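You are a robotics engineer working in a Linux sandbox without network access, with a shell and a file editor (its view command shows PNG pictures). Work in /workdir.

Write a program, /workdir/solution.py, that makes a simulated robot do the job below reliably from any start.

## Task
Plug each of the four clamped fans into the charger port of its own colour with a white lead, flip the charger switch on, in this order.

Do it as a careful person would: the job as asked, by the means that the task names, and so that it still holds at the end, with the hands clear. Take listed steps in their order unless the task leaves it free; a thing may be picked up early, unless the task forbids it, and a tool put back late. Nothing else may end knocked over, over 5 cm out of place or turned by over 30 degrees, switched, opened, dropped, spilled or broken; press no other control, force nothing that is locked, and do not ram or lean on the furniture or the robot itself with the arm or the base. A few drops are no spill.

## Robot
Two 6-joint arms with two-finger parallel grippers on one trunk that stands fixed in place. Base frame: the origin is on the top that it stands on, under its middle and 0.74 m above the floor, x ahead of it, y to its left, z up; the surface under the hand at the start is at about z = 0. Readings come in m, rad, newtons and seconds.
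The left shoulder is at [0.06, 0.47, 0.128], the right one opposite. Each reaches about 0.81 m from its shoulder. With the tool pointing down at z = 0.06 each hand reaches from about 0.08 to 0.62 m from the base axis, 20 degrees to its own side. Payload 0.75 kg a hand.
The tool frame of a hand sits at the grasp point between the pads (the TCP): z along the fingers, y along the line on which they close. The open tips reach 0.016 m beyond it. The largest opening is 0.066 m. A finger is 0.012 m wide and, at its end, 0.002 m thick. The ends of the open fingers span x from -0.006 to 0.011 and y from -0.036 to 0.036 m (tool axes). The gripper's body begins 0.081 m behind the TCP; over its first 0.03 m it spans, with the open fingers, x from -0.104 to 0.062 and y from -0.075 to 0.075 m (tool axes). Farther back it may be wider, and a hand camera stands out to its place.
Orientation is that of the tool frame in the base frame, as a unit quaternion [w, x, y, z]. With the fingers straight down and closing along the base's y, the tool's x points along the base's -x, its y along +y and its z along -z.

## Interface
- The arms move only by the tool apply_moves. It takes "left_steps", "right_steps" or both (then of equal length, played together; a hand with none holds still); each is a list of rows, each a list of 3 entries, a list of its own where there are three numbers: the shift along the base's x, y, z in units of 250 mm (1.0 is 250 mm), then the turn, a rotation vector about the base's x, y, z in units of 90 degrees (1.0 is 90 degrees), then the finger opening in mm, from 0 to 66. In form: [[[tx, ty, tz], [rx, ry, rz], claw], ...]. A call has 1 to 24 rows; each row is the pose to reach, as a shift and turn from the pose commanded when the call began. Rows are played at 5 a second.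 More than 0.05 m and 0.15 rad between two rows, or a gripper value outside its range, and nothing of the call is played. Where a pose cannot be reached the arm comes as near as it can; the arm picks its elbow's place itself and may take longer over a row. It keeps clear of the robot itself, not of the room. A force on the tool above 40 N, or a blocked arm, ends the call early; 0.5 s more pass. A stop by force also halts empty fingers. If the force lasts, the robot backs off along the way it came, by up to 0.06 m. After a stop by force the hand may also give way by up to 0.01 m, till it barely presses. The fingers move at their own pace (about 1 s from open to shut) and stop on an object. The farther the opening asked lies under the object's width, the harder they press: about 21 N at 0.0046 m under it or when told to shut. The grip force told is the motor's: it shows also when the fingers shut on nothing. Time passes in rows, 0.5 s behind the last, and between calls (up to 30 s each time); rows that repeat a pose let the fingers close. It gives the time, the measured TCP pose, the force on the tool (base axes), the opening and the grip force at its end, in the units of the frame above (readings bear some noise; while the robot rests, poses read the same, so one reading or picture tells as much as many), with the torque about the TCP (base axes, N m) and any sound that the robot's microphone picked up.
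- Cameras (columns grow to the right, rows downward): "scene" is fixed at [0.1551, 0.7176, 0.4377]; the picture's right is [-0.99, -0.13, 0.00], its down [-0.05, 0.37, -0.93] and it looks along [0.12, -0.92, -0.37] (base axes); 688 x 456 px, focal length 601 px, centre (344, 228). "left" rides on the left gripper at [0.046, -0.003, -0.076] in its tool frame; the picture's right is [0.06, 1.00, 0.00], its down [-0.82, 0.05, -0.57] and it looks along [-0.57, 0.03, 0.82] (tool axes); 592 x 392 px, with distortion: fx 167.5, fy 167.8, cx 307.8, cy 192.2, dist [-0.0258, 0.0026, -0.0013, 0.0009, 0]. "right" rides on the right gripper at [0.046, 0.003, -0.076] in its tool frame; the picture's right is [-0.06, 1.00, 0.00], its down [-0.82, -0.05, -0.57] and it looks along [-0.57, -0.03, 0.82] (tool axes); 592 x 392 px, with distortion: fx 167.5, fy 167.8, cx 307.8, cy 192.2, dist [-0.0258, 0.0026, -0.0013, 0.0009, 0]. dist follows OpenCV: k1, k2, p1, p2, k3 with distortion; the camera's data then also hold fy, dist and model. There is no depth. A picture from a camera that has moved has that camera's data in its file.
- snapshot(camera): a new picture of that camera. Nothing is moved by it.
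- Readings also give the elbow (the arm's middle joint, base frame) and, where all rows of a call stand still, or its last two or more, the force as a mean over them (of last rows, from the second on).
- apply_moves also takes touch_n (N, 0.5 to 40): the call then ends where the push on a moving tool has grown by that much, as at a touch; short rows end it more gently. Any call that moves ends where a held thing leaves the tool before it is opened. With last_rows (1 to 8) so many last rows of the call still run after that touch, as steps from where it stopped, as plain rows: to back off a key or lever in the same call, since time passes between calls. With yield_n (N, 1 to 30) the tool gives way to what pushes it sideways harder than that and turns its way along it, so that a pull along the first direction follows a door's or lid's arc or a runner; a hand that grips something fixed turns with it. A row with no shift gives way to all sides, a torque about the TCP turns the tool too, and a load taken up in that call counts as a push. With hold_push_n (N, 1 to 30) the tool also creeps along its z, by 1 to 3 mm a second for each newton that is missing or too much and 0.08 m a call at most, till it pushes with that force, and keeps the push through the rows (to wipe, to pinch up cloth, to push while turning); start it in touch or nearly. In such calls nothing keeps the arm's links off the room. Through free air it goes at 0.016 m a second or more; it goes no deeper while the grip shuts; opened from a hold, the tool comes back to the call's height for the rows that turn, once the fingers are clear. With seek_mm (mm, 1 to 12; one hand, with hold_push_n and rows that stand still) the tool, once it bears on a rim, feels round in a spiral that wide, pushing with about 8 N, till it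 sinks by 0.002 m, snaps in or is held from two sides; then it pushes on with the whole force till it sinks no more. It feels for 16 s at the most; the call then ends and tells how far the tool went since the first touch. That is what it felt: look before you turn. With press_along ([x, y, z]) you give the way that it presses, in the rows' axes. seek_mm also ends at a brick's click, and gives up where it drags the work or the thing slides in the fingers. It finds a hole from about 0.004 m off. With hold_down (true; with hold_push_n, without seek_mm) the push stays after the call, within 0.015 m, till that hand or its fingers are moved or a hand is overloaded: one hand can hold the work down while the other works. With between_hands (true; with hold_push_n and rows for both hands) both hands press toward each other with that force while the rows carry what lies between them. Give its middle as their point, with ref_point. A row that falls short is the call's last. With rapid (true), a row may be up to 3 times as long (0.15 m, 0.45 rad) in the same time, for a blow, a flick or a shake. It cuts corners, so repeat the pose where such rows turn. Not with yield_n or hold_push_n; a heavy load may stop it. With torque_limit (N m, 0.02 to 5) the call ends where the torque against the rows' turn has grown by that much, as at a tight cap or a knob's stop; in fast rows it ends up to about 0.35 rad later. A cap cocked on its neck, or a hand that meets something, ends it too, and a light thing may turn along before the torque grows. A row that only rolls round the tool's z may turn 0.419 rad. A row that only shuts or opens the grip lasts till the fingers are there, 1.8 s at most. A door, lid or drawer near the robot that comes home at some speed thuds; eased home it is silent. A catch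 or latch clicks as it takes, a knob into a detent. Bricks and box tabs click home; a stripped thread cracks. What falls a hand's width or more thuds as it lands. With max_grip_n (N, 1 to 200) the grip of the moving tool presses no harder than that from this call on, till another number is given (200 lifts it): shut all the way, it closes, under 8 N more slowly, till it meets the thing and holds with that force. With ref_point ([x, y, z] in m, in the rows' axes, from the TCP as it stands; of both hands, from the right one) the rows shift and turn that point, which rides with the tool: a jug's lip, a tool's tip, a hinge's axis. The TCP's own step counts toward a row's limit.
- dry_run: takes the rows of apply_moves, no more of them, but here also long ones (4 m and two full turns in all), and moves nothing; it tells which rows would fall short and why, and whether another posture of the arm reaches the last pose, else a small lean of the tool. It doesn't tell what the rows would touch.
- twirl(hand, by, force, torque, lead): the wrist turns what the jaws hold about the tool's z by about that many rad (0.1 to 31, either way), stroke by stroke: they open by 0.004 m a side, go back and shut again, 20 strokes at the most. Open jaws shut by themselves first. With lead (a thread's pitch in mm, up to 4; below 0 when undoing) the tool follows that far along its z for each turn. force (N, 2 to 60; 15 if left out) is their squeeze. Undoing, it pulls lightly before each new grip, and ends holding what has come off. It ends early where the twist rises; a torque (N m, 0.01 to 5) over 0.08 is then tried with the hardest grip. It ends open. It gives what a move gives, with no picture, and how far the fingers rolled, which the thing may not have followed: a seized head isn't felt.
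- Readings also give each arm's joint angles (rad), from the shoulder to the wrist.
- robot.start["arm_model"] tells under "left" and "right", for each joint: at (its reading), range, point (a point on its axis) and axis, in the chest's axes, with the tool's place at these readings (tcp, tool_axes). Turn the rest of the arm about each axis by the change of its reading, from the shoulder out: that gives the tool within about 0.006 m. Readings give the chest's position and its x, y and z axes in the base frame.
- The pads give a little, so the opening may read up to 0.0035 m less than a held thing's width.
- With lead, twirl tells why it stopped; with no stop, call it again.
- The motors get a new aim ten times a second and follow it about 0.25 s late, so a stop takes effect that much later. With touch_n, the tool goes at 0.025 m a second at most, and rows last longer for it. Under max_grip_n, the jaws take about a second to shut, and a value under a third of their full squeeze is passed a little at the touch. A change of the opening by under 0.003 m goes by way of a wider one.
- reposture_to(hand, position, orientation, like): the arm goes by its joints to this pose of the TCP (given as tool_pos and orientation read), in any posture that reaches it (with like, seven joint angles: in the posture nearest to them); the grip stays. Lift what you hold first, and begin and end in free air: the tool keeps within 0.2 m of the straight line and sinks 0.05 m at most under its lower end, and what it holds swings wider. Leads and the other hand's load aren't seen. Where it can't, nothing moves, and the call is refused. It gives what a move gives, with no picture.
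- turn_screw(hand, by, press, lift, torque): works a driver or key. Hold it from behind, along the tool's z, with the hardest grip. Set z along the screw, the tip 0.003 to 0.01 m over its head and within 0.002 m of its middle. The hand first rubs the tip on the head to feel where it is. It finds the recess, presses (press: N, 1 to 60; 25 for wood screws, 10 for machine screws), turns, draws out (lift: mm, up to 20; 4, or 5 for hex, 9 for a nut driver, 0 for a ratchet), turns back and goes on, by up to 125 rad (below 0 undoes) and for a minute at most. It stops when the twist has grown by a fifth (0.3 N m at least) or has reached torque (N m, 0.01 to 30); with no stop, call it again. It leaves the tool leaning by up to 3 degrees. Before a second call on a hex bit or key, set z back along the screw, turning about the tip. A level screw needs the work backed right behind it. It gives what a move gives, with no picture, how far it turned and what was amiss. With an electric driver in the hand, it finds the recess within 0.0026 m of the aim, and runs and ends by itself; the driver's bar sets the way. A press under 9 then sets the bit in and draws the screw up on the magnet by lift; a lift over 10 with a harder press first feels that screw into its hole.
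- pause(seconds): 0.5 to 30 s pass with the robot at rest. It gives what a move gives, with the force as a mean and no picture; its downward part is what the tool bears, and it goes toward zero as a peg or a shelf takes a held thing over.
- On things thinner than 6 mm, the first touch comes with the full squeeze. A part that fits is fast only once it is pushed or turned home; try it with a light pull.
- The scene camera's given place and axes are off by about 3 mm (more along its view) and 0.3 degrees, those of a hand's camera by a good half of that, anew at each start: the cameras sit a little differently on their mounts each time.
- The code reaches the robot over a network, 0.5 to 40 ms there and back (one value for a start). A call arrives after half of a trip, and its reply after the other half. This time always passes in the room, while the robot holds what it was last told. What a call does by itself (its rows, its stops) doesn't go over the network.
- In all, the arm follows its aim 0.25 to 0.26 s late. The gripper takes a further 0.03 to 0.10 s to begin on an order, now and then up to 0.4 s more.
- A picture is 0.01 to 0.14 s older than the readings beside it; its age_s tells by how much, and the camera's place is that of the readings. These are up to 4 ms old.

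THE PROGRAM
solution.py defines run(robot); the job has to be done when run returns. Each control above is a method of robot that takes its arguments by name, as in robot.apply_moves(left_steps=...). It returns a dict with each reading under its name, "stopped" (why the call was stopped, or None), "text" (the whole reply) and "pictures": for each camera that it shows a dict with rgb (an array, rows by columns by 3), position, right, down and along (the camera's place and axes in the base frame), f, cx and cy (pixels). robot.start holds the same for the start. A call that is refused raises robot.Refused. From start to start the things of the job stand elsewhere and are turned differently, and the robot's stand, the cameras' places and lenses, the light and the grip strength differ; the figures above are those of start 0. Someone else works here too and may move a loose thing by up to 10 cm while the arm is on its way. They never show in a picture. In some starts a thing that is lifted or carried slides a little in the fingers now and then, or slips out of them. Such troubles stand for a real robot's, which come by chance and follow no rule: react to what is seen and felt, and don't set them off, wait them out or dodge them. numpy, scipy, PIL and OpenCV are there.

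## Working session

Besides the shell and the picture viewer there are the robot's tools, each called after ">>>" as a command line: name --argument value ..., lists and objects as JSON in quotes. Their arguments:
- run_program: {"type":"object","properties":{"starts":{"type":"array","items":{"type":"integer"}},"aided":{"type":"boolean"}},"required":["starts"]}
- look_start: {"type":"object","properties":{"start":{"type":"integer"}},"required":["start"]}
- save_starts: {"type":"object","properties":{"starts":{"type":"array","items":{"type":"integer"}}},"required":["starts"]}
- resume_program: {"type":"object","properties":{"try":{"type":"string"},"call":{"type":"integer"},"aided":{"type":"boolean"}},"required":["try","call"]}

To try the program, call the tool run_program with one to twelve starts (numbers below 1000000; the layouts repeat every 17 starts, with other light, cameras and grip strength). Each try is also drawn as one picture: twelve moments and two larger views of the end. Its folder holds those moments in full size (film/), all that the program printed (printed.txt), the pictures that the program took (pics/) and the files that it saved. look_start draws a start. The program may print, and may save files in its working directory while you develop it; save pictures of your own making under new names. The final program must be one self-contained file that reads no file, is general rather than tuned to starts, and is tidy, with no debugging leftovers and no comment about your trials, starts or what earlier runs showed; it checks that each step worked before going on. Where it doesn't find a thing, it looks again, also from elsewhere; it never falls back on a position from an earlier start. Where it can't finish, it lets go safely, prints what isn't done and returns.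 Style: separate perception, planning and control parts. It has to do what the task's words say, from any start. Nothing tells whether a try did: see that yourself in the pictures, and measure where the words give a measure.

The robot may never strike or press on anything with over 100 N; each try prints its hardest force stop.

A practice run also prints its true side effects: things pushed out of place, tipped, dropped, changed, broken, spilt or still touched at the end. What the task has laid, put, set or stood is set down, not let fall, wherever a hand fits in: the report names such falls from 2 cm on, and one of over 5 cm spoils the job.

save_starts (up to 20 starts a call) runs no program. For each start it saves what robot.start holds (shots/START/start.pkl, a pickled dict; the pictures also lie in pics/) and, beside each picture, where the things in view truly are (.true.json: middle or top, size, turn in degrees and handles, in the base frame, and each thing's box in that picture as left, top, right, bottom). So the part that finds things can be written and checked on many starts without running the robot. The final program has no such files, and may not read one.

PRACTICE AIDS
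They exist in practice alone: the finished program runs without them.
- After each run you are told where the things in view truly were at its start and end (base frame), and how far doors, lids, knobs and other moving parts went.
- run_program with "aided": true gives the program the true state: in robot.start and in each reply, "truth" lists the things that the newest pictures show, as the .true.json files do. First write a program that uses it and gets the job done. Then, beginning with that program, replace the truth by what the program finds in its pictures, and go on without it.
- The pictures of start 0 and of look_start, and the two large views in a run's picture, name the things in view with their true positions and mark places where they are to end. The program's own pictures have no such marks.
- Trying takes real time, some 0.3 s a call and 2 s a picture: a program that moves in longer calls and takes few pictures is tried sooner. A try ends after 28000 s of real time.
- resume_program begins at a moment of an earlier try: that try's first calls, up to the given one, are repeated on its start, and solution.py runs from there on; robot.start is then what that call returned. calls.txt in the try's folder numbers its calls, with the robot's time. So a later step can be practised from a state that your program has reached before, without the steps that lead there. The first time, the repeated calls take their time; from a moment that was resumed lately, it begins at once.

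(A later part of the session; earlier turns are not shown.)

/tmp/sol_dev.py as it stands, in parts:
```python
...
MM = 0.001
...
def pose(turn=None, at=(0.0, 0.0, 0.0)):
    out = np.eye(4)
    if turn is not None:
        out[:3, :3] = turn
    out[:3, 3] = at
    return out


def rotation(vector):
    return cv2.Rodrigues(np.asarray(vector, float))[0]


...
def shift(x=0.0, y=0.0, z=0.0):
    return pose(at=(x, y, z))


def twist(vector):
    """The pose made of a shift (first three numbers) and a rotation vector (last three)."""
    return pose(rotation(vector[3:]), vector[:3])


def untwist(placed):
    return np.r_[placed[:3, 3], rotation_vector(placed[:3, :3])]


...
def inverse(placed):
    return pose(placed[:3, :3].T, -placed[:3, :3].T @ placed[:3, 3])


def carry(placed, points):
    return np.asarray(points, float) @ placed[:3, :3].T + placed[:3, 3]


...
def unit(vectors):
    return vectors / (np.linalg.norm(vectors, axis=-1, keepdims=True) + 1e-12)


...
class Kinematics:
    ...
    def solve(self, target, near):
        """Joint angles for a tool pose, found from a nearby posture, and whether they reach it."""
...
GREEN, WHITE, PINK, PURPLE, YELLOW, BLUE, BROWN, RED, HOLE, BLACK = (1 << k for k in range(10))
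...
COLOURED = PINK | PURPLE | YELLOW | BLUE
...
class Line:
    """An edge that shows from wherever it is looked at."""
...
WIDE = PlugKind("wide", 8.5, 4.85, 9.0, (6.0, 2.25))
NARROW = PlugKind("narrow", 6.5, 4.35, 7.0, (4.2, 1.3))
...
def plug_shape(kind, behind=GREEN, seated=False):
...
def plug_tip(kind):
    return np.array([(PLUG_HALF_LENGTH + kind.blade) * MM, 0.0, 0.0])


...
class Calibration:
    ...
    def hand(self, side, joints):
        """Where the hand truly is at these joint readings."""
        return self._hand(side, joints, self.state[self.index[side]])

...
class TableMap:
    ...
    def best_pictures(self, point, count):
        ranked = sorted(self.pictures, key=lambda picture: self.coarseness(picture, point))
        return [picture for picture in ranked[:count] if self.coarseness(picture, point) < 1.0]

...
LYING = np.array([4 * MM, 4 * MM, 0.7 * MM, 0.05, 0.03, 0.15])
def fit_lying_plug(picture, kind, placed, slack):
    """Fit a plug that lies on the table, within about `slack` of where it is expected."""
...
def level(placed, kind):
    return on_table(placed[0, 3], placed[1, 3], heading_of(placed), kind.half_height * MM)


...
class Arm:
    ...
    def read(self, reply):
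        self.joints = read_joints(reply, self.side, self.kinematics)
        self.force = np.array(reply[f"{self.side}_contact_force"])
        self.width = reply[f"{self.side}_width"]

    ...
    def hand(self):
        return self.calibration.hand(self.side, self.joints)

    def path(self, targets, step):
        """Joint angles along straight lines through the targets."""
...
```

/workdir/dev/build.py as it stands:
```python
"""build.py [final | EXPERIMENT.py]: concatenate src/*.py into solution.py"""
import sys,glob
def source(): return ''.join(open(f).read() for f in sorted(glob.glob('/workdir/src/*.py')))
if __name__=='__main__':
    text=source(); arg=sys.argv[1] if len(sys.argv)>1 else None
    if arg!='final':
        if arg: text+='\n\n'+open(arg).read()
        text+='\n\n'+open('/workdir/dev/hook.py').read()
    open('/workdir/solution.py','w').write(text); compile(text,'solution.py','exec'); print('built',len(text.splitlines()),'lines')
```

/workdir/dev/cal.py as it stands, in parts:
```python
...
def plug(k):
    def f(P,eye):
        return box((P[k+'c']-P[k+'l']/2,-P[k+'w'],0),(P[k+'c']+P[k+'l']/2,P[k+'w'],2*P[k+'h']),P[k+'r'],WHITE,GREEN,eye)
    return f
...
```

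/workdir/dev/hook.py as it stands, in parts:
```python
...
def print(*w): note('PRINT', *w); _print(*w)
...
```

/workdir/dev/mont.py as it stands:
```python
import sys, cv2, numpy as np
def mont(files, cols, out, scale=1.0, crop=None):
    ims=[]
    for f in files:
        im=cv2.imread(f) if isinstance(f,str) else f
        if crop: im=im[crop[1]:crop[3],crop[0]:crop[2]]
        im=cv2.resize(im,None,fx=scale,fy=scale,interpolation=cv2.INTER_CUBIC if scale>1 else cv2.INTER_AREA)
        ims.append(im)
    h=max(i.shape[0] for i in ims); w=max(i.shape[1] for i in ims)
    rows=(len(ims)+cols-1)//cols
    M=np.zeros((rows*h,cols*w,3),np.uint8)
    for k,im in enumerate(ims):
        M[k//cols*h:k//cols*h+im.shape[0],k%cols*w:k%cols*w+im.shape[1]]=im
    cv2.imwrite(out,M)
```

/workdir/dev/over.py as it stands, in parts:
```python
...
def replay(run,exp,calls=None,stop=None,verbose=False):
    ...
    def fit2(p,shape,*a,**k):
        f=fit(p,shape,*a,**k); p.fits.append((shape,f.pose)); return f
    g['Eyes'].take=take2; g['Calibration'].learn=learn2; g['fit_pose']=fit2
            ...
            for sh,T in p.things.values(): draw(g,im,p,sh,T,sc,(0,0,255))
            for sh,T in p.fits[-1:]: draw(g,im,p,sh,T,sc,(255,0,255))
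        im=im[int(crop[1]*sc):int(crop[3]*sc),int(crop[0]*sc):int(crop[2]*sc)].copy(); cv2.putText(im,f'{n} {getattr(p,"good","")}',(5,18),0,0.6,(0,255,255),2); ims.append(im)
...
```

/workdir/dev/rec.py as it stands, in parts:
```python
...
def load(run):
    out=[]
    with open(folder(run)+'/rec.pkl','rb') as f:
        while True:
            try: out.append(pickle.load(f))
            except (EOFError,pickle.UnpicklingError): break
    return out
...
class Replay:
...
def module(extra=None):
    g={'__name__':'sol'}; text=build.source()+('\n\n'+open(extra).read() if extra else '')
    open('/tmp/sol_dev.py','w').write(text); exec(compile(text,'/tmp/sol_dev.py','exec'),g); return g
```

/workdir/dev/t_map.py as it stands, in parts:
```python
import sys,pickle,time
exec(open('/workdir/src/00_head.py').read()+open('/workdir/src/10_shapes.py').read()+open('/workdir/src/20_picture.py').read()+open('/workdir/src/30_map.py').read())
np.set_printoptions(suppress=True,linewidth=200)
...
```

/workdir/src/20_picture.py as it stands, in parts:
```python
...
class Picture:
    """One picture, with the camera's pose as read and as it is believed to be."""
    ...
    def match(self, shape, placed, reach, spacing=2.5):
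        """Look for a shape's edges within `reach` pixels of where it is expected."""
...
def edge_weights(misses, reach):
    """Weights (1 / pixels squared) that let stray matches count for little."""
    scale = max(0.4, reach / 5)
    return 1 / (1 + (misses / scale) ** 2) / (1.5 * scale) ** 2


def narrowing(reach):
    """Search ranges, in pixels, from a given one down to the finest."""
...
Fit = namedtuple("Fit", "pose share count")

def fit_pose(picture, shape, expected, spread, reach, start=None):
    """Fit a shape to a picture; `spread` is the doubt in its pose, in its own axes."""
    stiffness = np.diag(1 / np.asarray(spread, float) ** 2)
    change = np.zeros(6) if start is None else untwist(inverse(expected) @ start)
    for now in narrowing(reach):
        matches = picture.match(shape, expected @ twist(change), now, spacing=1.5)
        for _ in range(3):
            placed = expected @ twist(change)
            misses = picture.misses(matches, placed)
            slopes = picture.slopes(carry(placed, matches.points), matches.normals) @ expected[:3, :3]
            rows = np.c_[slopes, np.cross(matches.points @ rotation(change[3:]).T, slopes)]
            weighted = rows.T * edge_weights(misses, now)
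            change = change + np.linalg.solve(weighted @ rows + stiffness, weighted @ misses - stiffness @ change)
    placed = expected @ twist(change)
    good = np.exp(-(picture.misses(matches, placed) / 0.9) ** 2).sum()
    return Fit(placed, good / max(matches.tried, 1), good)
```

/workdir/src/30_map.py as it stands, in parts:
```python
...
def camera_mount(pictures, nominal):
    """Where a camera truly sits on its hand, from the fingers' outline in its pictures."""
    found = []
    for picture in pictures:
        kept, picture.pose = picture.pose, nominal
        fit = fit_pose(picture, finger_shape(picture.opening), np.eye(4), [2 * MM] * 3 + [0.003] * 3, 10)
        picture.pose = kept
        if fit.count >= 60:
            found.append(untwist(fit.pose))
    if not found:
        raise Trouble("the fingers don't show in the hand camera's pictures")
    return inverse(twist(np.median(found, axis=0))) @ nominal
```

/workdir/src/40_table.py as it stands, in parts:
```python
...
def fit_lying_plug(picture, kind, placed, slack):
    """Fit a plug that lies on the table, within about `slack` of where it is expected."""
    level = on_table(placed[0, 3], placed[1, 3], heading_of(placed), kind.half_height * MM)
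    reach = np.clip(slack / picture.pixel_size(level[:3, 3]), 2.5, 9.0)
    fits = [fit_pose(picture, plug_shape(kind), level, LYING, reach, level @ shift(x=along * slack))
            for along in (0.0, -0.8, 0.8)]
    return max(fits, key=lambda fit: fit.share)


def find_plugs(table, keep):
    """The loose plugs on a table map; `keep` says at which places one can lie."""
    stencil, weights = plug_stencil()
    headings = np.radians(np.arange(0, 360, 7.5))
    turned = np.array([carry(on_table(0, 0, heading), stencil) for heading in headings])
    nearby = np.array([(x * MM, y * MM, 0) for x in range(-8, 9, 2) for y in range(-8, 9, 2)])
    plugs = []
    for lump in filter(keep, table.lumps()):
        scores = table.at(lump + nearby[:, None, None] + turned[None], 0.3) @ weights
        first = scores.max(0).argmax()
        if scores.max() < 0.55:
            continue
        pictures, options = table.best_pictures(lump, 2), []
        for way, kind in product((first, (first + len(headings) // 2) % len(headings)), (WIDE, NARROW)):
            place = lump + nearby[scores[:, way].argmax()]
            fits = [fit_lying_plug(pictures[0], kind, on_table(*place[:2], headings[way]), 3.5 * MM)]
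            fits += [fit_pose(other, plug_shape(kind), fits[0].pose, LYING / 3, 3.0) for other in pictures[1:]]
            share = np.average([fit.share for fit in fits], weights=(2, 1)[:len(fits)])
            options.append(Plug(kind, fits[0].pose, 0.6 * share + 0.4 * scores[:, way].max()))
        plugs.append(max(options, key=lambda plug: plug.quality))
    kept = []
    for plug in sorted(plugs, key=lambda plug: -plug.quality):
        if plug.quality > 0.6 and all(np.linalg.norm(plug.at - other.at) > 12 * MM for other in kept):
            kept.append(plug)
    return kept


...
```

```bash
cd /workdir && export OMP_NUM_THREADS=1 OPENBLAS_NUM_THREADS=1 && cat > dev/t_3d.py <<'E'
"""collect (pictures, plug) at each pick-up from a replay"""
import sys,os,pickle; sys.path.insert(0,'/workdir/dev')
from rec import *
run=sys.argv[1]
g=module(); rb=Replay(run); os.chdir('/tmp/rp'); out=[]; cur={}
l0=g['Eyes'].look; p0=g['Job'].pick_up
def look(s,arm,*a):
    p=l0(s,arm,*a)
    if out and len(out[-1]['close'])<2: out[-1]['close'].append(dict(p.__dict__,n=rb.n))
    return p
def pick(s,plug,grip,goals,table):
    out.append(dict(kind=plug.kind.name,pose=plug.pose,far=[p.__dict__ for p in table.best_pictures(plug.at,3)],close=[])); return p0(s,plug,grip,goals,table)
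g['Eyes'].look=look; g['Job'].pick_up=pick
try: g['run'](rb)
except BaseException as e: print(e)
pickle.dump(out,open(f'/tmp/pick_{run}.pkl','wb')); print(len(out))
E
(python3 dev/t_3d.py 010_start0 & python3 dev/t_3d.py 010_start12 & wait) | cut -c1-100
python3 - <<'E'
p='/workdir/src/20_picture.py'; s=open(p).read()
old=s[s.index("def fit_pose("):]
new='''def fit_pose(pictures, shape, expected, spread, reach, start=None):
    """Fit a shape to some pictures; `spread` is the doubt in its pose, in its own axes."""
    stiffness = np.diag(1 / np.asarray(spread, float) ** 2)
    change = np.zeros(6) if start is None else untwist(inverse(expected) @ start)
    for now in narrowing(reach):
        matched = [picture.match(shape, expected @ twist(change), now, spacing=1.5) for picture in pictures]
        for _ in range(3):
            placed, information, pull = expected @ twist(change), stiffness.copy(), -stiffness @ change
            for picture, matches in zip(pictures, matched):
                misses = picture.misses(matches, placed)
                slopes = picture.slopes(carry(placed, matches.points), matches.normals) @ expected[:3, :3]
                rows = np.c_[slopes, np.cross(matches.points @ rotation(change[3:]).T, slopes)]
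                weighted = rows.T * edge_weights(misses, now)
                information += weighted @ rows
                pull += weighted @ misses
            change = change + np.linalg.solve(information, pull)
    placed = expected @ twist(change)
    good = sum(np.exp(-(picture.misses(matches, placed) / 0.9) ** 2).sum()
               for picture, matches in zip(pictures, matched))
    return Fit(placed, good / max(sum(matches.tried for matches in matched), 1), good)


def best_fit(fits):
    return max(fits, key=lambda fit: fit.share)
'''
open(p,'w').write(s.replace(old,new))
for f,pairs in {'30_map':[("fit_pose(picture, finger","fit_pose([picture], finger")],'40_table':[("fit_pose(picture, plug","fit_pose([picture], plug"),("fit_pose(other,","fit_pose([other],")],'60_eyes':[("fit_pose(picture,","fit_pose([picture],")]}.items():
    p=f'/workdir/src/{f}.py'; s=open(p).read()
    for a,b in pairs: assert a in s; s=s.replace(a,b)
    open(p,'w').write(s)
p='/workdir/dev/over.py'; s=open(p).read()
s=s.replace("f=fit(p,shape,*a,**k); p.fits.append((shape,f.pose)); return f","f=fit(p,shape,*a,**k); [q.fits.append((shape,f.pose,f.share)) for q in p]; return f").replace("for sh,T in p.fits[-1:]:","for sh,T,_ in p.fits[-1:]:")
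open(p,'w').write(s)
E
cat > dev/t_3d2.py <<'E'
import sys,os,pickle,glob,time; sys.path.insert(0,'/workdir/dev')
from rec import *
g=module(); globals().update({k:v for k,v in g.items() if k!='__name__'})
def P(d): p=Picture.__new__(Picture); p.__dict__=d; return p
for f in sorted(glob.glob('/tmp/pick_*.pkl')):
  for d in pickle.load(open(f,'rb')):
    kind=WIDE if d['kind']=='wide' else NARROW; close=[P(x) for x in d['close']]; far=[P(x) for x in d['far']]; s=''
    flat=fit_lying_plug(close[0],kind,d['pose'],5*MM); lv=level(flat.pose,kind); ray=close[0].pose[:3,3]-lv[:3,3]; ray/=ray[2]
    for pics in (close[:1]+far,close+far,close):
        a=fit_pose(pics,plug_shape(kind),lv,LYING,2.5); t=time.time()
        b=best_fit(fit_pose(pics,plug_shape(kind),lv,(.01,.01,.005,.15,.15,.15),3.0,shift(*ray*h*MM)@lv) for h in(0,4,9,15))
        u=untwist(inverse(lv)@b.pose); s+=f' | {a.share:.2f} {b.share:.2f} x{u[0]*1e3:5.1f} z{u[2]*1e3:5.1f} r{u[3]*57:5.1f} p{u[4]*57:5.1f}'
    print(close[0].n,d['kind'][0],f'{flat.share:.2f}',s)
E
python3 dev/t_3d2.py
```

```text
8
Trying again: the fingers shut to 4.5 mm, which is not the wide plug
Trying again: the wide plug doesn't show between the fingers as it should
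10
30 n 0.95  | 0.89 0.89 x -0.4 z -0.7 r -3.8 p -0.4 | 0.90 0.89 x -0.2 z -0.6 r -3.7 p  0.3 | 0.96 0.96 x -0.1 z  0.2 r -0.9 p  3.1
70 w 0.94  | 0.85 0.85 x  0.1 z -0.3 r -6.3 p  0.6 | 0.83 0.83 x  0.2 z -0.2 r -2.6 p  1.9 | 0.92 0.92 x -0.2 z  0.1 r -0.4 p  2.4
108 n 0.96  | 0.88 0.89 x -0.1 z -0.2 r -3.1 p  0.2 | 0.89 0.90 x  0.0 z -0.3 r -2.0 p  1.3 | 0.95 0.95 x -0.4 z  0.5 r -0.4 p  2.8
195 w 0.95  | 0.77 0.80 x -0.6 z  1.1 r  6.0 p  2.2 | 0.80 0.81 x -0.5 z  0.8 r  3.6 p  2.9 | 0.95 0.96 x  0.2 z -0.3 r -0.5 p  2.6
229 n 0.95  | 0.90 0.90 x  0.1 z  0.2 r  0.7 p  2.4 | 0.92 0.92 x  0.2 z  0.2 r -0.0 p  2.9 | 0.96 0.96 x  0.3 z  0.1 r -0.3 p  3.0
262 w 0.86  | 0.85 0.85 x -0.2 z  0.0 r -3.6 p  0.7 | 0.83 0.84 x -0.1 z  0.0 r -2.8 p  1.7 | 0.84 0.85 x -0.2 z  0.2 r -0.4 p  2.7
293 w 0.96  | 0.91 0.91 x  0.0 z  0.0 r -1.6 p  3.3 | 0.89 0.89 x -0.0 z  0.4 r -1.5 p  3.6 | 0.92 0.92 x -0.3 z  0.8 r -1.2 p  4.0
323 n 0.96  | 0.91 0.92 x -0.0 z  0.6 r  0.5 p  3.8 | 0.93 0.93 x  0.1 z  0.1 r  0.2 p  3.0 | 0.97 0.97 x  0.4 z -0.5 r -0.5 p  2.4
29 n 0.90  | 0.87 0.87 x  0.0 z  0.1 r -0.3 p  0.4 | 0.86 0.86 x -0.1 z  0.2 r -1.0 p  1.1 | 0.90 0.93 x -1.6 z  2.9 r -0.6 p  4.2
68 w 0.87  | 0.83 0.83 x  0.5 z  0.0 r  0.8 p  0.9 | 0.83 0.83 x  0.5 z  0.1 r -0.4 p  1.5 | 0.90 0.92 x -0.5 z  2.0 r -0.5 p  3.7
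108 n 0.95  | 0.88 0.91 x  0.0 z  0.4 r -2.5 p  2.6 | 0.90 0.91 x  0.0 z  0.2 r -1.6 p  2.8 | 0.95 0.95 x -0.2 z  0.8 r  0.3 p  3.7
151 w 0.89  | 0.85 0.85 x  0.2 z  0.1 r  0.9 p -0.0 | 0.85 0.85 x  0.1 z  0.1 r  0.7 p  0.4 | 0.86 0.89 x -1.0 z  1.8 r -0.8 p  3.3
190 n 0.94  | 0.88 0.87 x  0.0 z -0.4 r -2.4 p -0.5 | 0.88 0.88 x  0.4 z  0.1 r -2.8 p  2.5 | 0.94 0.96 x  0.2 z  0.9 r  0.6 p  4.3
228 w 0.71  | 0.75 0.76 x  0.9 z  0.5 r  4.3 p  2.5 | 0.72 0.72 x  0.8 z  0.4 r  3.1 p  2.5 | 0.67 0.75 x  0.2 z  2.8 r -0.4 p  7.2
254 w 0.84  | 0.87 0.87 x  0.1 z  0.7 r  0.8 p  4.0 | 0.88 0.87 x  0.1 z  0.9 r  0.9 p  4.5 | 0.91 0.94 x -0.7 z  2.3 r -0.4 p  5.9
281 w 0.88  | 0.87 0.87 x  0.1 z  0.6 r  0.4 p  4.1 | 0.87 0.88 x -0.1 z  0.9 r  0.5 p  4.8 | 0.92 0.95 x -0.8 z  2.3 r -0.4 p  6.2
319 w 0.73  | 0.69 0.69 x  0.3 z  0.4 r  0.3 p -0.4 | 0.70 0.70 x  0.1 z  0.4 r -0.2 p -0.3 | 0.76 0.79 x -0.9 z  2.6 r  1.5 p -8.5
386 n 0.88  | 0.82 0.83 x  0.3 z  0.2 r -1.1 p  0.9 | 0.85 0.86 x  0.3 z  0.3 r -0.9 p  1.5 | 0.89 0.90 x -0.0 z  1.3 r -0.9 p  3.0
```

```bash
cd /workdir && export OMP_NUM_THREADS=1 OPENBLAS_NUM_THREADS=1 && python3 dev/over.py 010_start12 - "[319,321,326,332,343,365]" 3 4 "(255,75,365,195)" | tail -2
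```

```text
Trying again: the wide plug doesn't show between the fingers as it should
end
```

View /workdir/view/a.png

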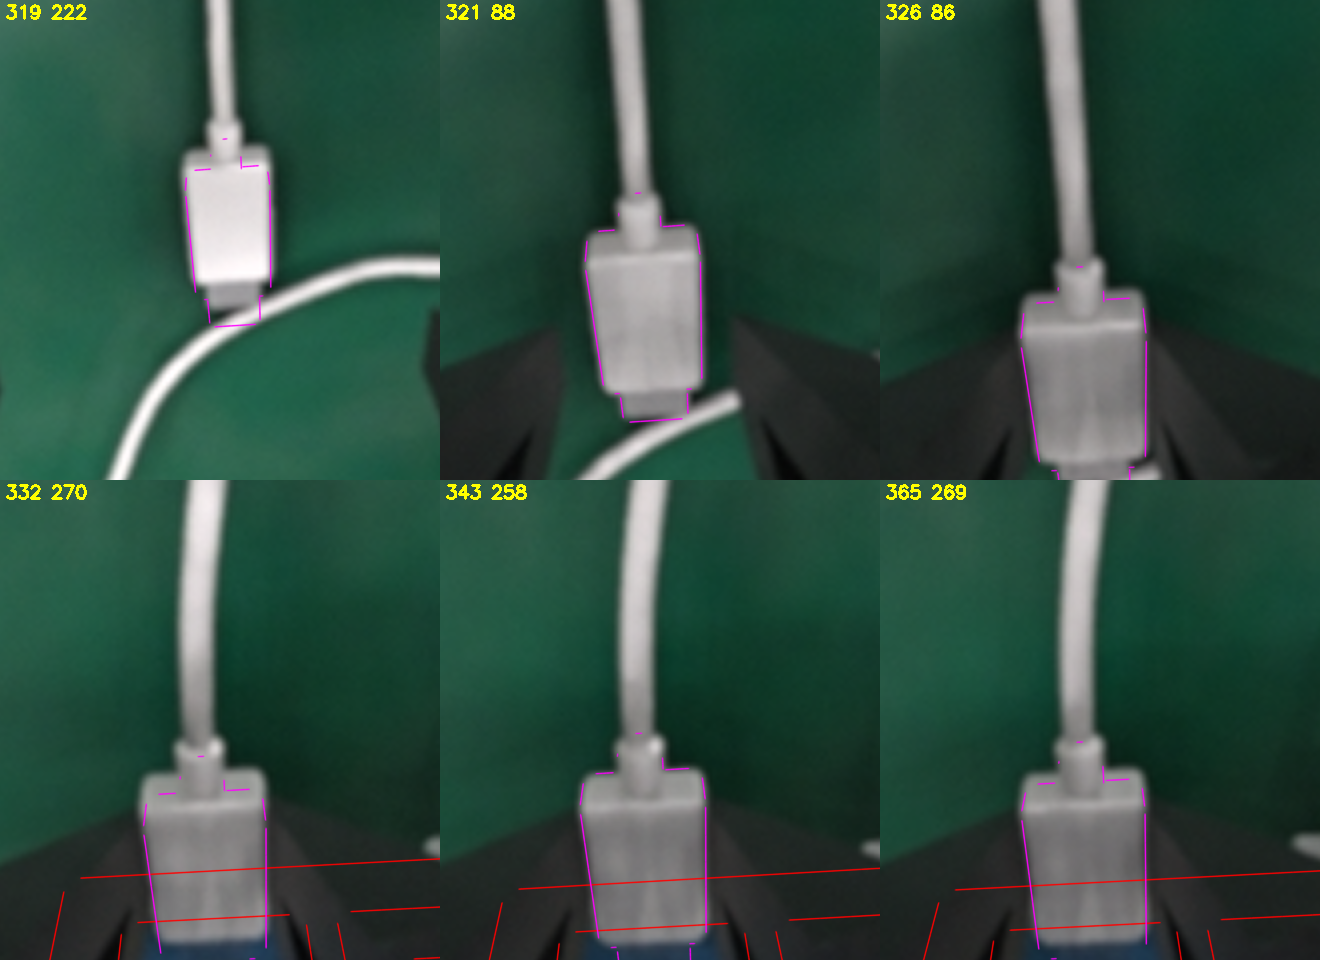

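```bash
cd /workdir && export OMP_NUM_THREADS=1 OPENBLAS_NUM_THREADS=1 && cat > dev/t_held2.py <<'E'
import sys,os,pickle,glob; sys.path.insert(0,'/workdir/dev')
from rec import *
g=module(); globals().update({k:v for k,v in g.items() if k!='__name__'})
def squared(h):
    x=unit(h[:3,0]*(1,0,1)); y=np.array([0,np.sign(h[1,1]),0.]); return pose(np.c_[x,y,np.cross(x,y)],h[:3,3]*(1,0,1))
def body(kind,dl):
    sh=plug_shape(kind,GREEN|BLACK|BROWN|COLOURED,True)
    ln=Line((13-1.15+dl,-kind.half_width+2,kind.half_height-1.15),(13-1.15+dl,kind.half_width-2,kind.half_height-1.15),(1,0,1),WHITE,GREEN|BLACK|BROWN|COLOURED|WHITE); ln.edge=ln.edge._replace(radius=1.15*MM)
    return sh+[ln]
E=[];PP=[]
for f in sorted(glob.glob('/tmp/held_*.pkl')):
  for d in pickle.load(open(f,'rb')):
    kind=WIDE if d['kind']=='wide' else NARROW; err=lambda h:(carry(inverse(d['true'])@h,plug_tip(kind))-plug_tip(kind))*1000
    h=squared(d['grasp']); row=[err(h)]; s=''
    for k,(n,pd,r) in enumerate(d['items'][:3]):
        p=Picture.__new__(Picture); p.__dict__=pd
        fit=fit_pose([p],body(kind,0),p.hand@h,(2*MM,.3*MM,(.3 if k==0 else .5)*MM,.01,.08,.012),3.0); u=untwist(inverse(p.hand@h)@fit.pose)
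        s+=f' | {fit.share:.2f} x{u[0]*1e3:5.1f} z{u[2]*1e3:5.1f} p{u[4]*57.3:5.1f}'
        if k==0: h=h@shift(x=u[0]); PP.append(u[4]*57.3)
        else: row.append(err(inverse(p.hand)@fit.pose))
    E.append(np.array(row)); print(d['colour'][:4],d['kind'][0],f"{len(d['items']):2d}",*[f'{x[2]:5.1f}' for x in row],s)
E=np.array(E); print(E.mean(0).round(2),E.std(0).round(2),np.mean(PP),np.std(PP))
E
python3 dev/t_held2.py
```

```text
purp n  3  -1.1  -0.4  -0.5  | 0.80 x  1.2 z -0.1 p -2.4 | 0.80 x  0.1 z -0.1 p -2.8 | 0.91 x -0.0 z -0.1 p -2.2
purp w  3  -1.7  -0.8  -0.5  | 0.91 x  1.5 z  0.0 p -3.2 | 0.96 x  0.0 z -0.1 p -2.6 | 0.94 x  0.2 z -0.2 p -3.7
yell n 11  -0.9  -0.0  -0.1  | 0.92 x  1.4 z  0.0 p -3.3 | 0.91 x  0.2 z -0.1 p -3.0 | 0.88 x  0.1 z -0.1 p -2.7
yell w  3  -1.3   0.1   0.0  | 0.77 x  1.6 z  0.0 p -3.8 | 0.88 x -0.1 z  0.1 p -3.8 | 0.95 x -0.1 z  0.1 p -3.7
pink n  3   0.9   1.6   1.5  | 0.77 x -0.0 z -0.0 p -2.0 | 0.81 x  0.0 z -0.0 p -2.0 | 0.92 x -0.0 z -0.0 p -1.6
pink w  3  -0.6  -0.0   0.0  | 0.83 x  0.7 z -0.0 p -1.9 | 0.90 x  0.1 z -0.1 p -1.8 | 0.94 x  0.0 z -0.1 p -1.9
blue w  3   0.2   1.6   1.5  | 0.77 x  0.5 z -0.1 p -4.0 | 0.86 x  0.0 z -0.1 p -4.2 | 0.96 x  0.0 z -0.2 p -4.0
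blue n  3  -1.1  -0.1  -0.1  | 0.82 x  1.6 z -0.1 p -2.9 | 0.81 x -0.1 z  0.0 p -3.1 | 0.93 x -0.1 z  0.0 p -3.1
pink n  3  -0.4   0.6   0.2  | 0.72 x  0.4 z  0.0 p -2.6 | 0.83 x  0.1 z -0.1 p -3.0 | 0.88 x  0.1 z -0.1 p -2.0
pink w  3  -0.4   0.2   0.2  | 0.79 x -1.2 z -0.2 p -1.7 | 0.86 x  0.2 z -0.4 p -2.5 | 0.91 x  0.1 z -0.3 p -2.3
yell n  3  -1.3  -0.4  -0.6  | 0.93 x  0.3 z -0.1 p -2.4 | 0.86 x  0.2 z -0.1 p -3.1 | 0.91 x  0.1 z -0.1 p -2.4
yell w  3   0.2   0.8   0.7  | 0.79 x  0.1 z -0.1 p -2.1 | 0.78 x  0.2 z -0.3 p -2.3 | 0.88 x  0.2 z -0.2 p -2.0
purp n  3  -2.1  -1.9  -2.0  | 0.80 x  1.1 z -0.1 p -1.2 | 0.75 x  0.1 z -0.2 p -1.4 | 0.87 x  0.1 z -0.2 p -1.2
purp w  3  -0.3   0.4   0.4  | 0.81 x  0.3 z -0.0 p -1.7 | 0.85 x -0.0 z  0.1 p -1.5 | 0.91 x -0.0 z  0.1 p -1.6
blue w  9   0.7   0.7   0.6  | 0.79 x  0.4 z -0.1 p -0.6 | 0.82 x  0.0 z -0.2 p -0.9 | 0.91 x -0.0 z -0.2 p -0.6
blue n  5  -0.2   0.2   0.1  | 0.84 x -0.1 z  0.0 p -0.7 | 0.81 x  0.0 z  0.1 p -0.9 | 0.91 x -0.0 z  0.0 p -0.7
[[-0.81  0.27 -0.6 ]
 [-0.13  0.22  0.15]
 [-0.15  0.23  0.09]] [[0.65 0.72 0.8 ]
 [0.69 0.71 0.83]
 [0.7  0.72 0.81]] -2.292993305412437 0.9696896182202615
```

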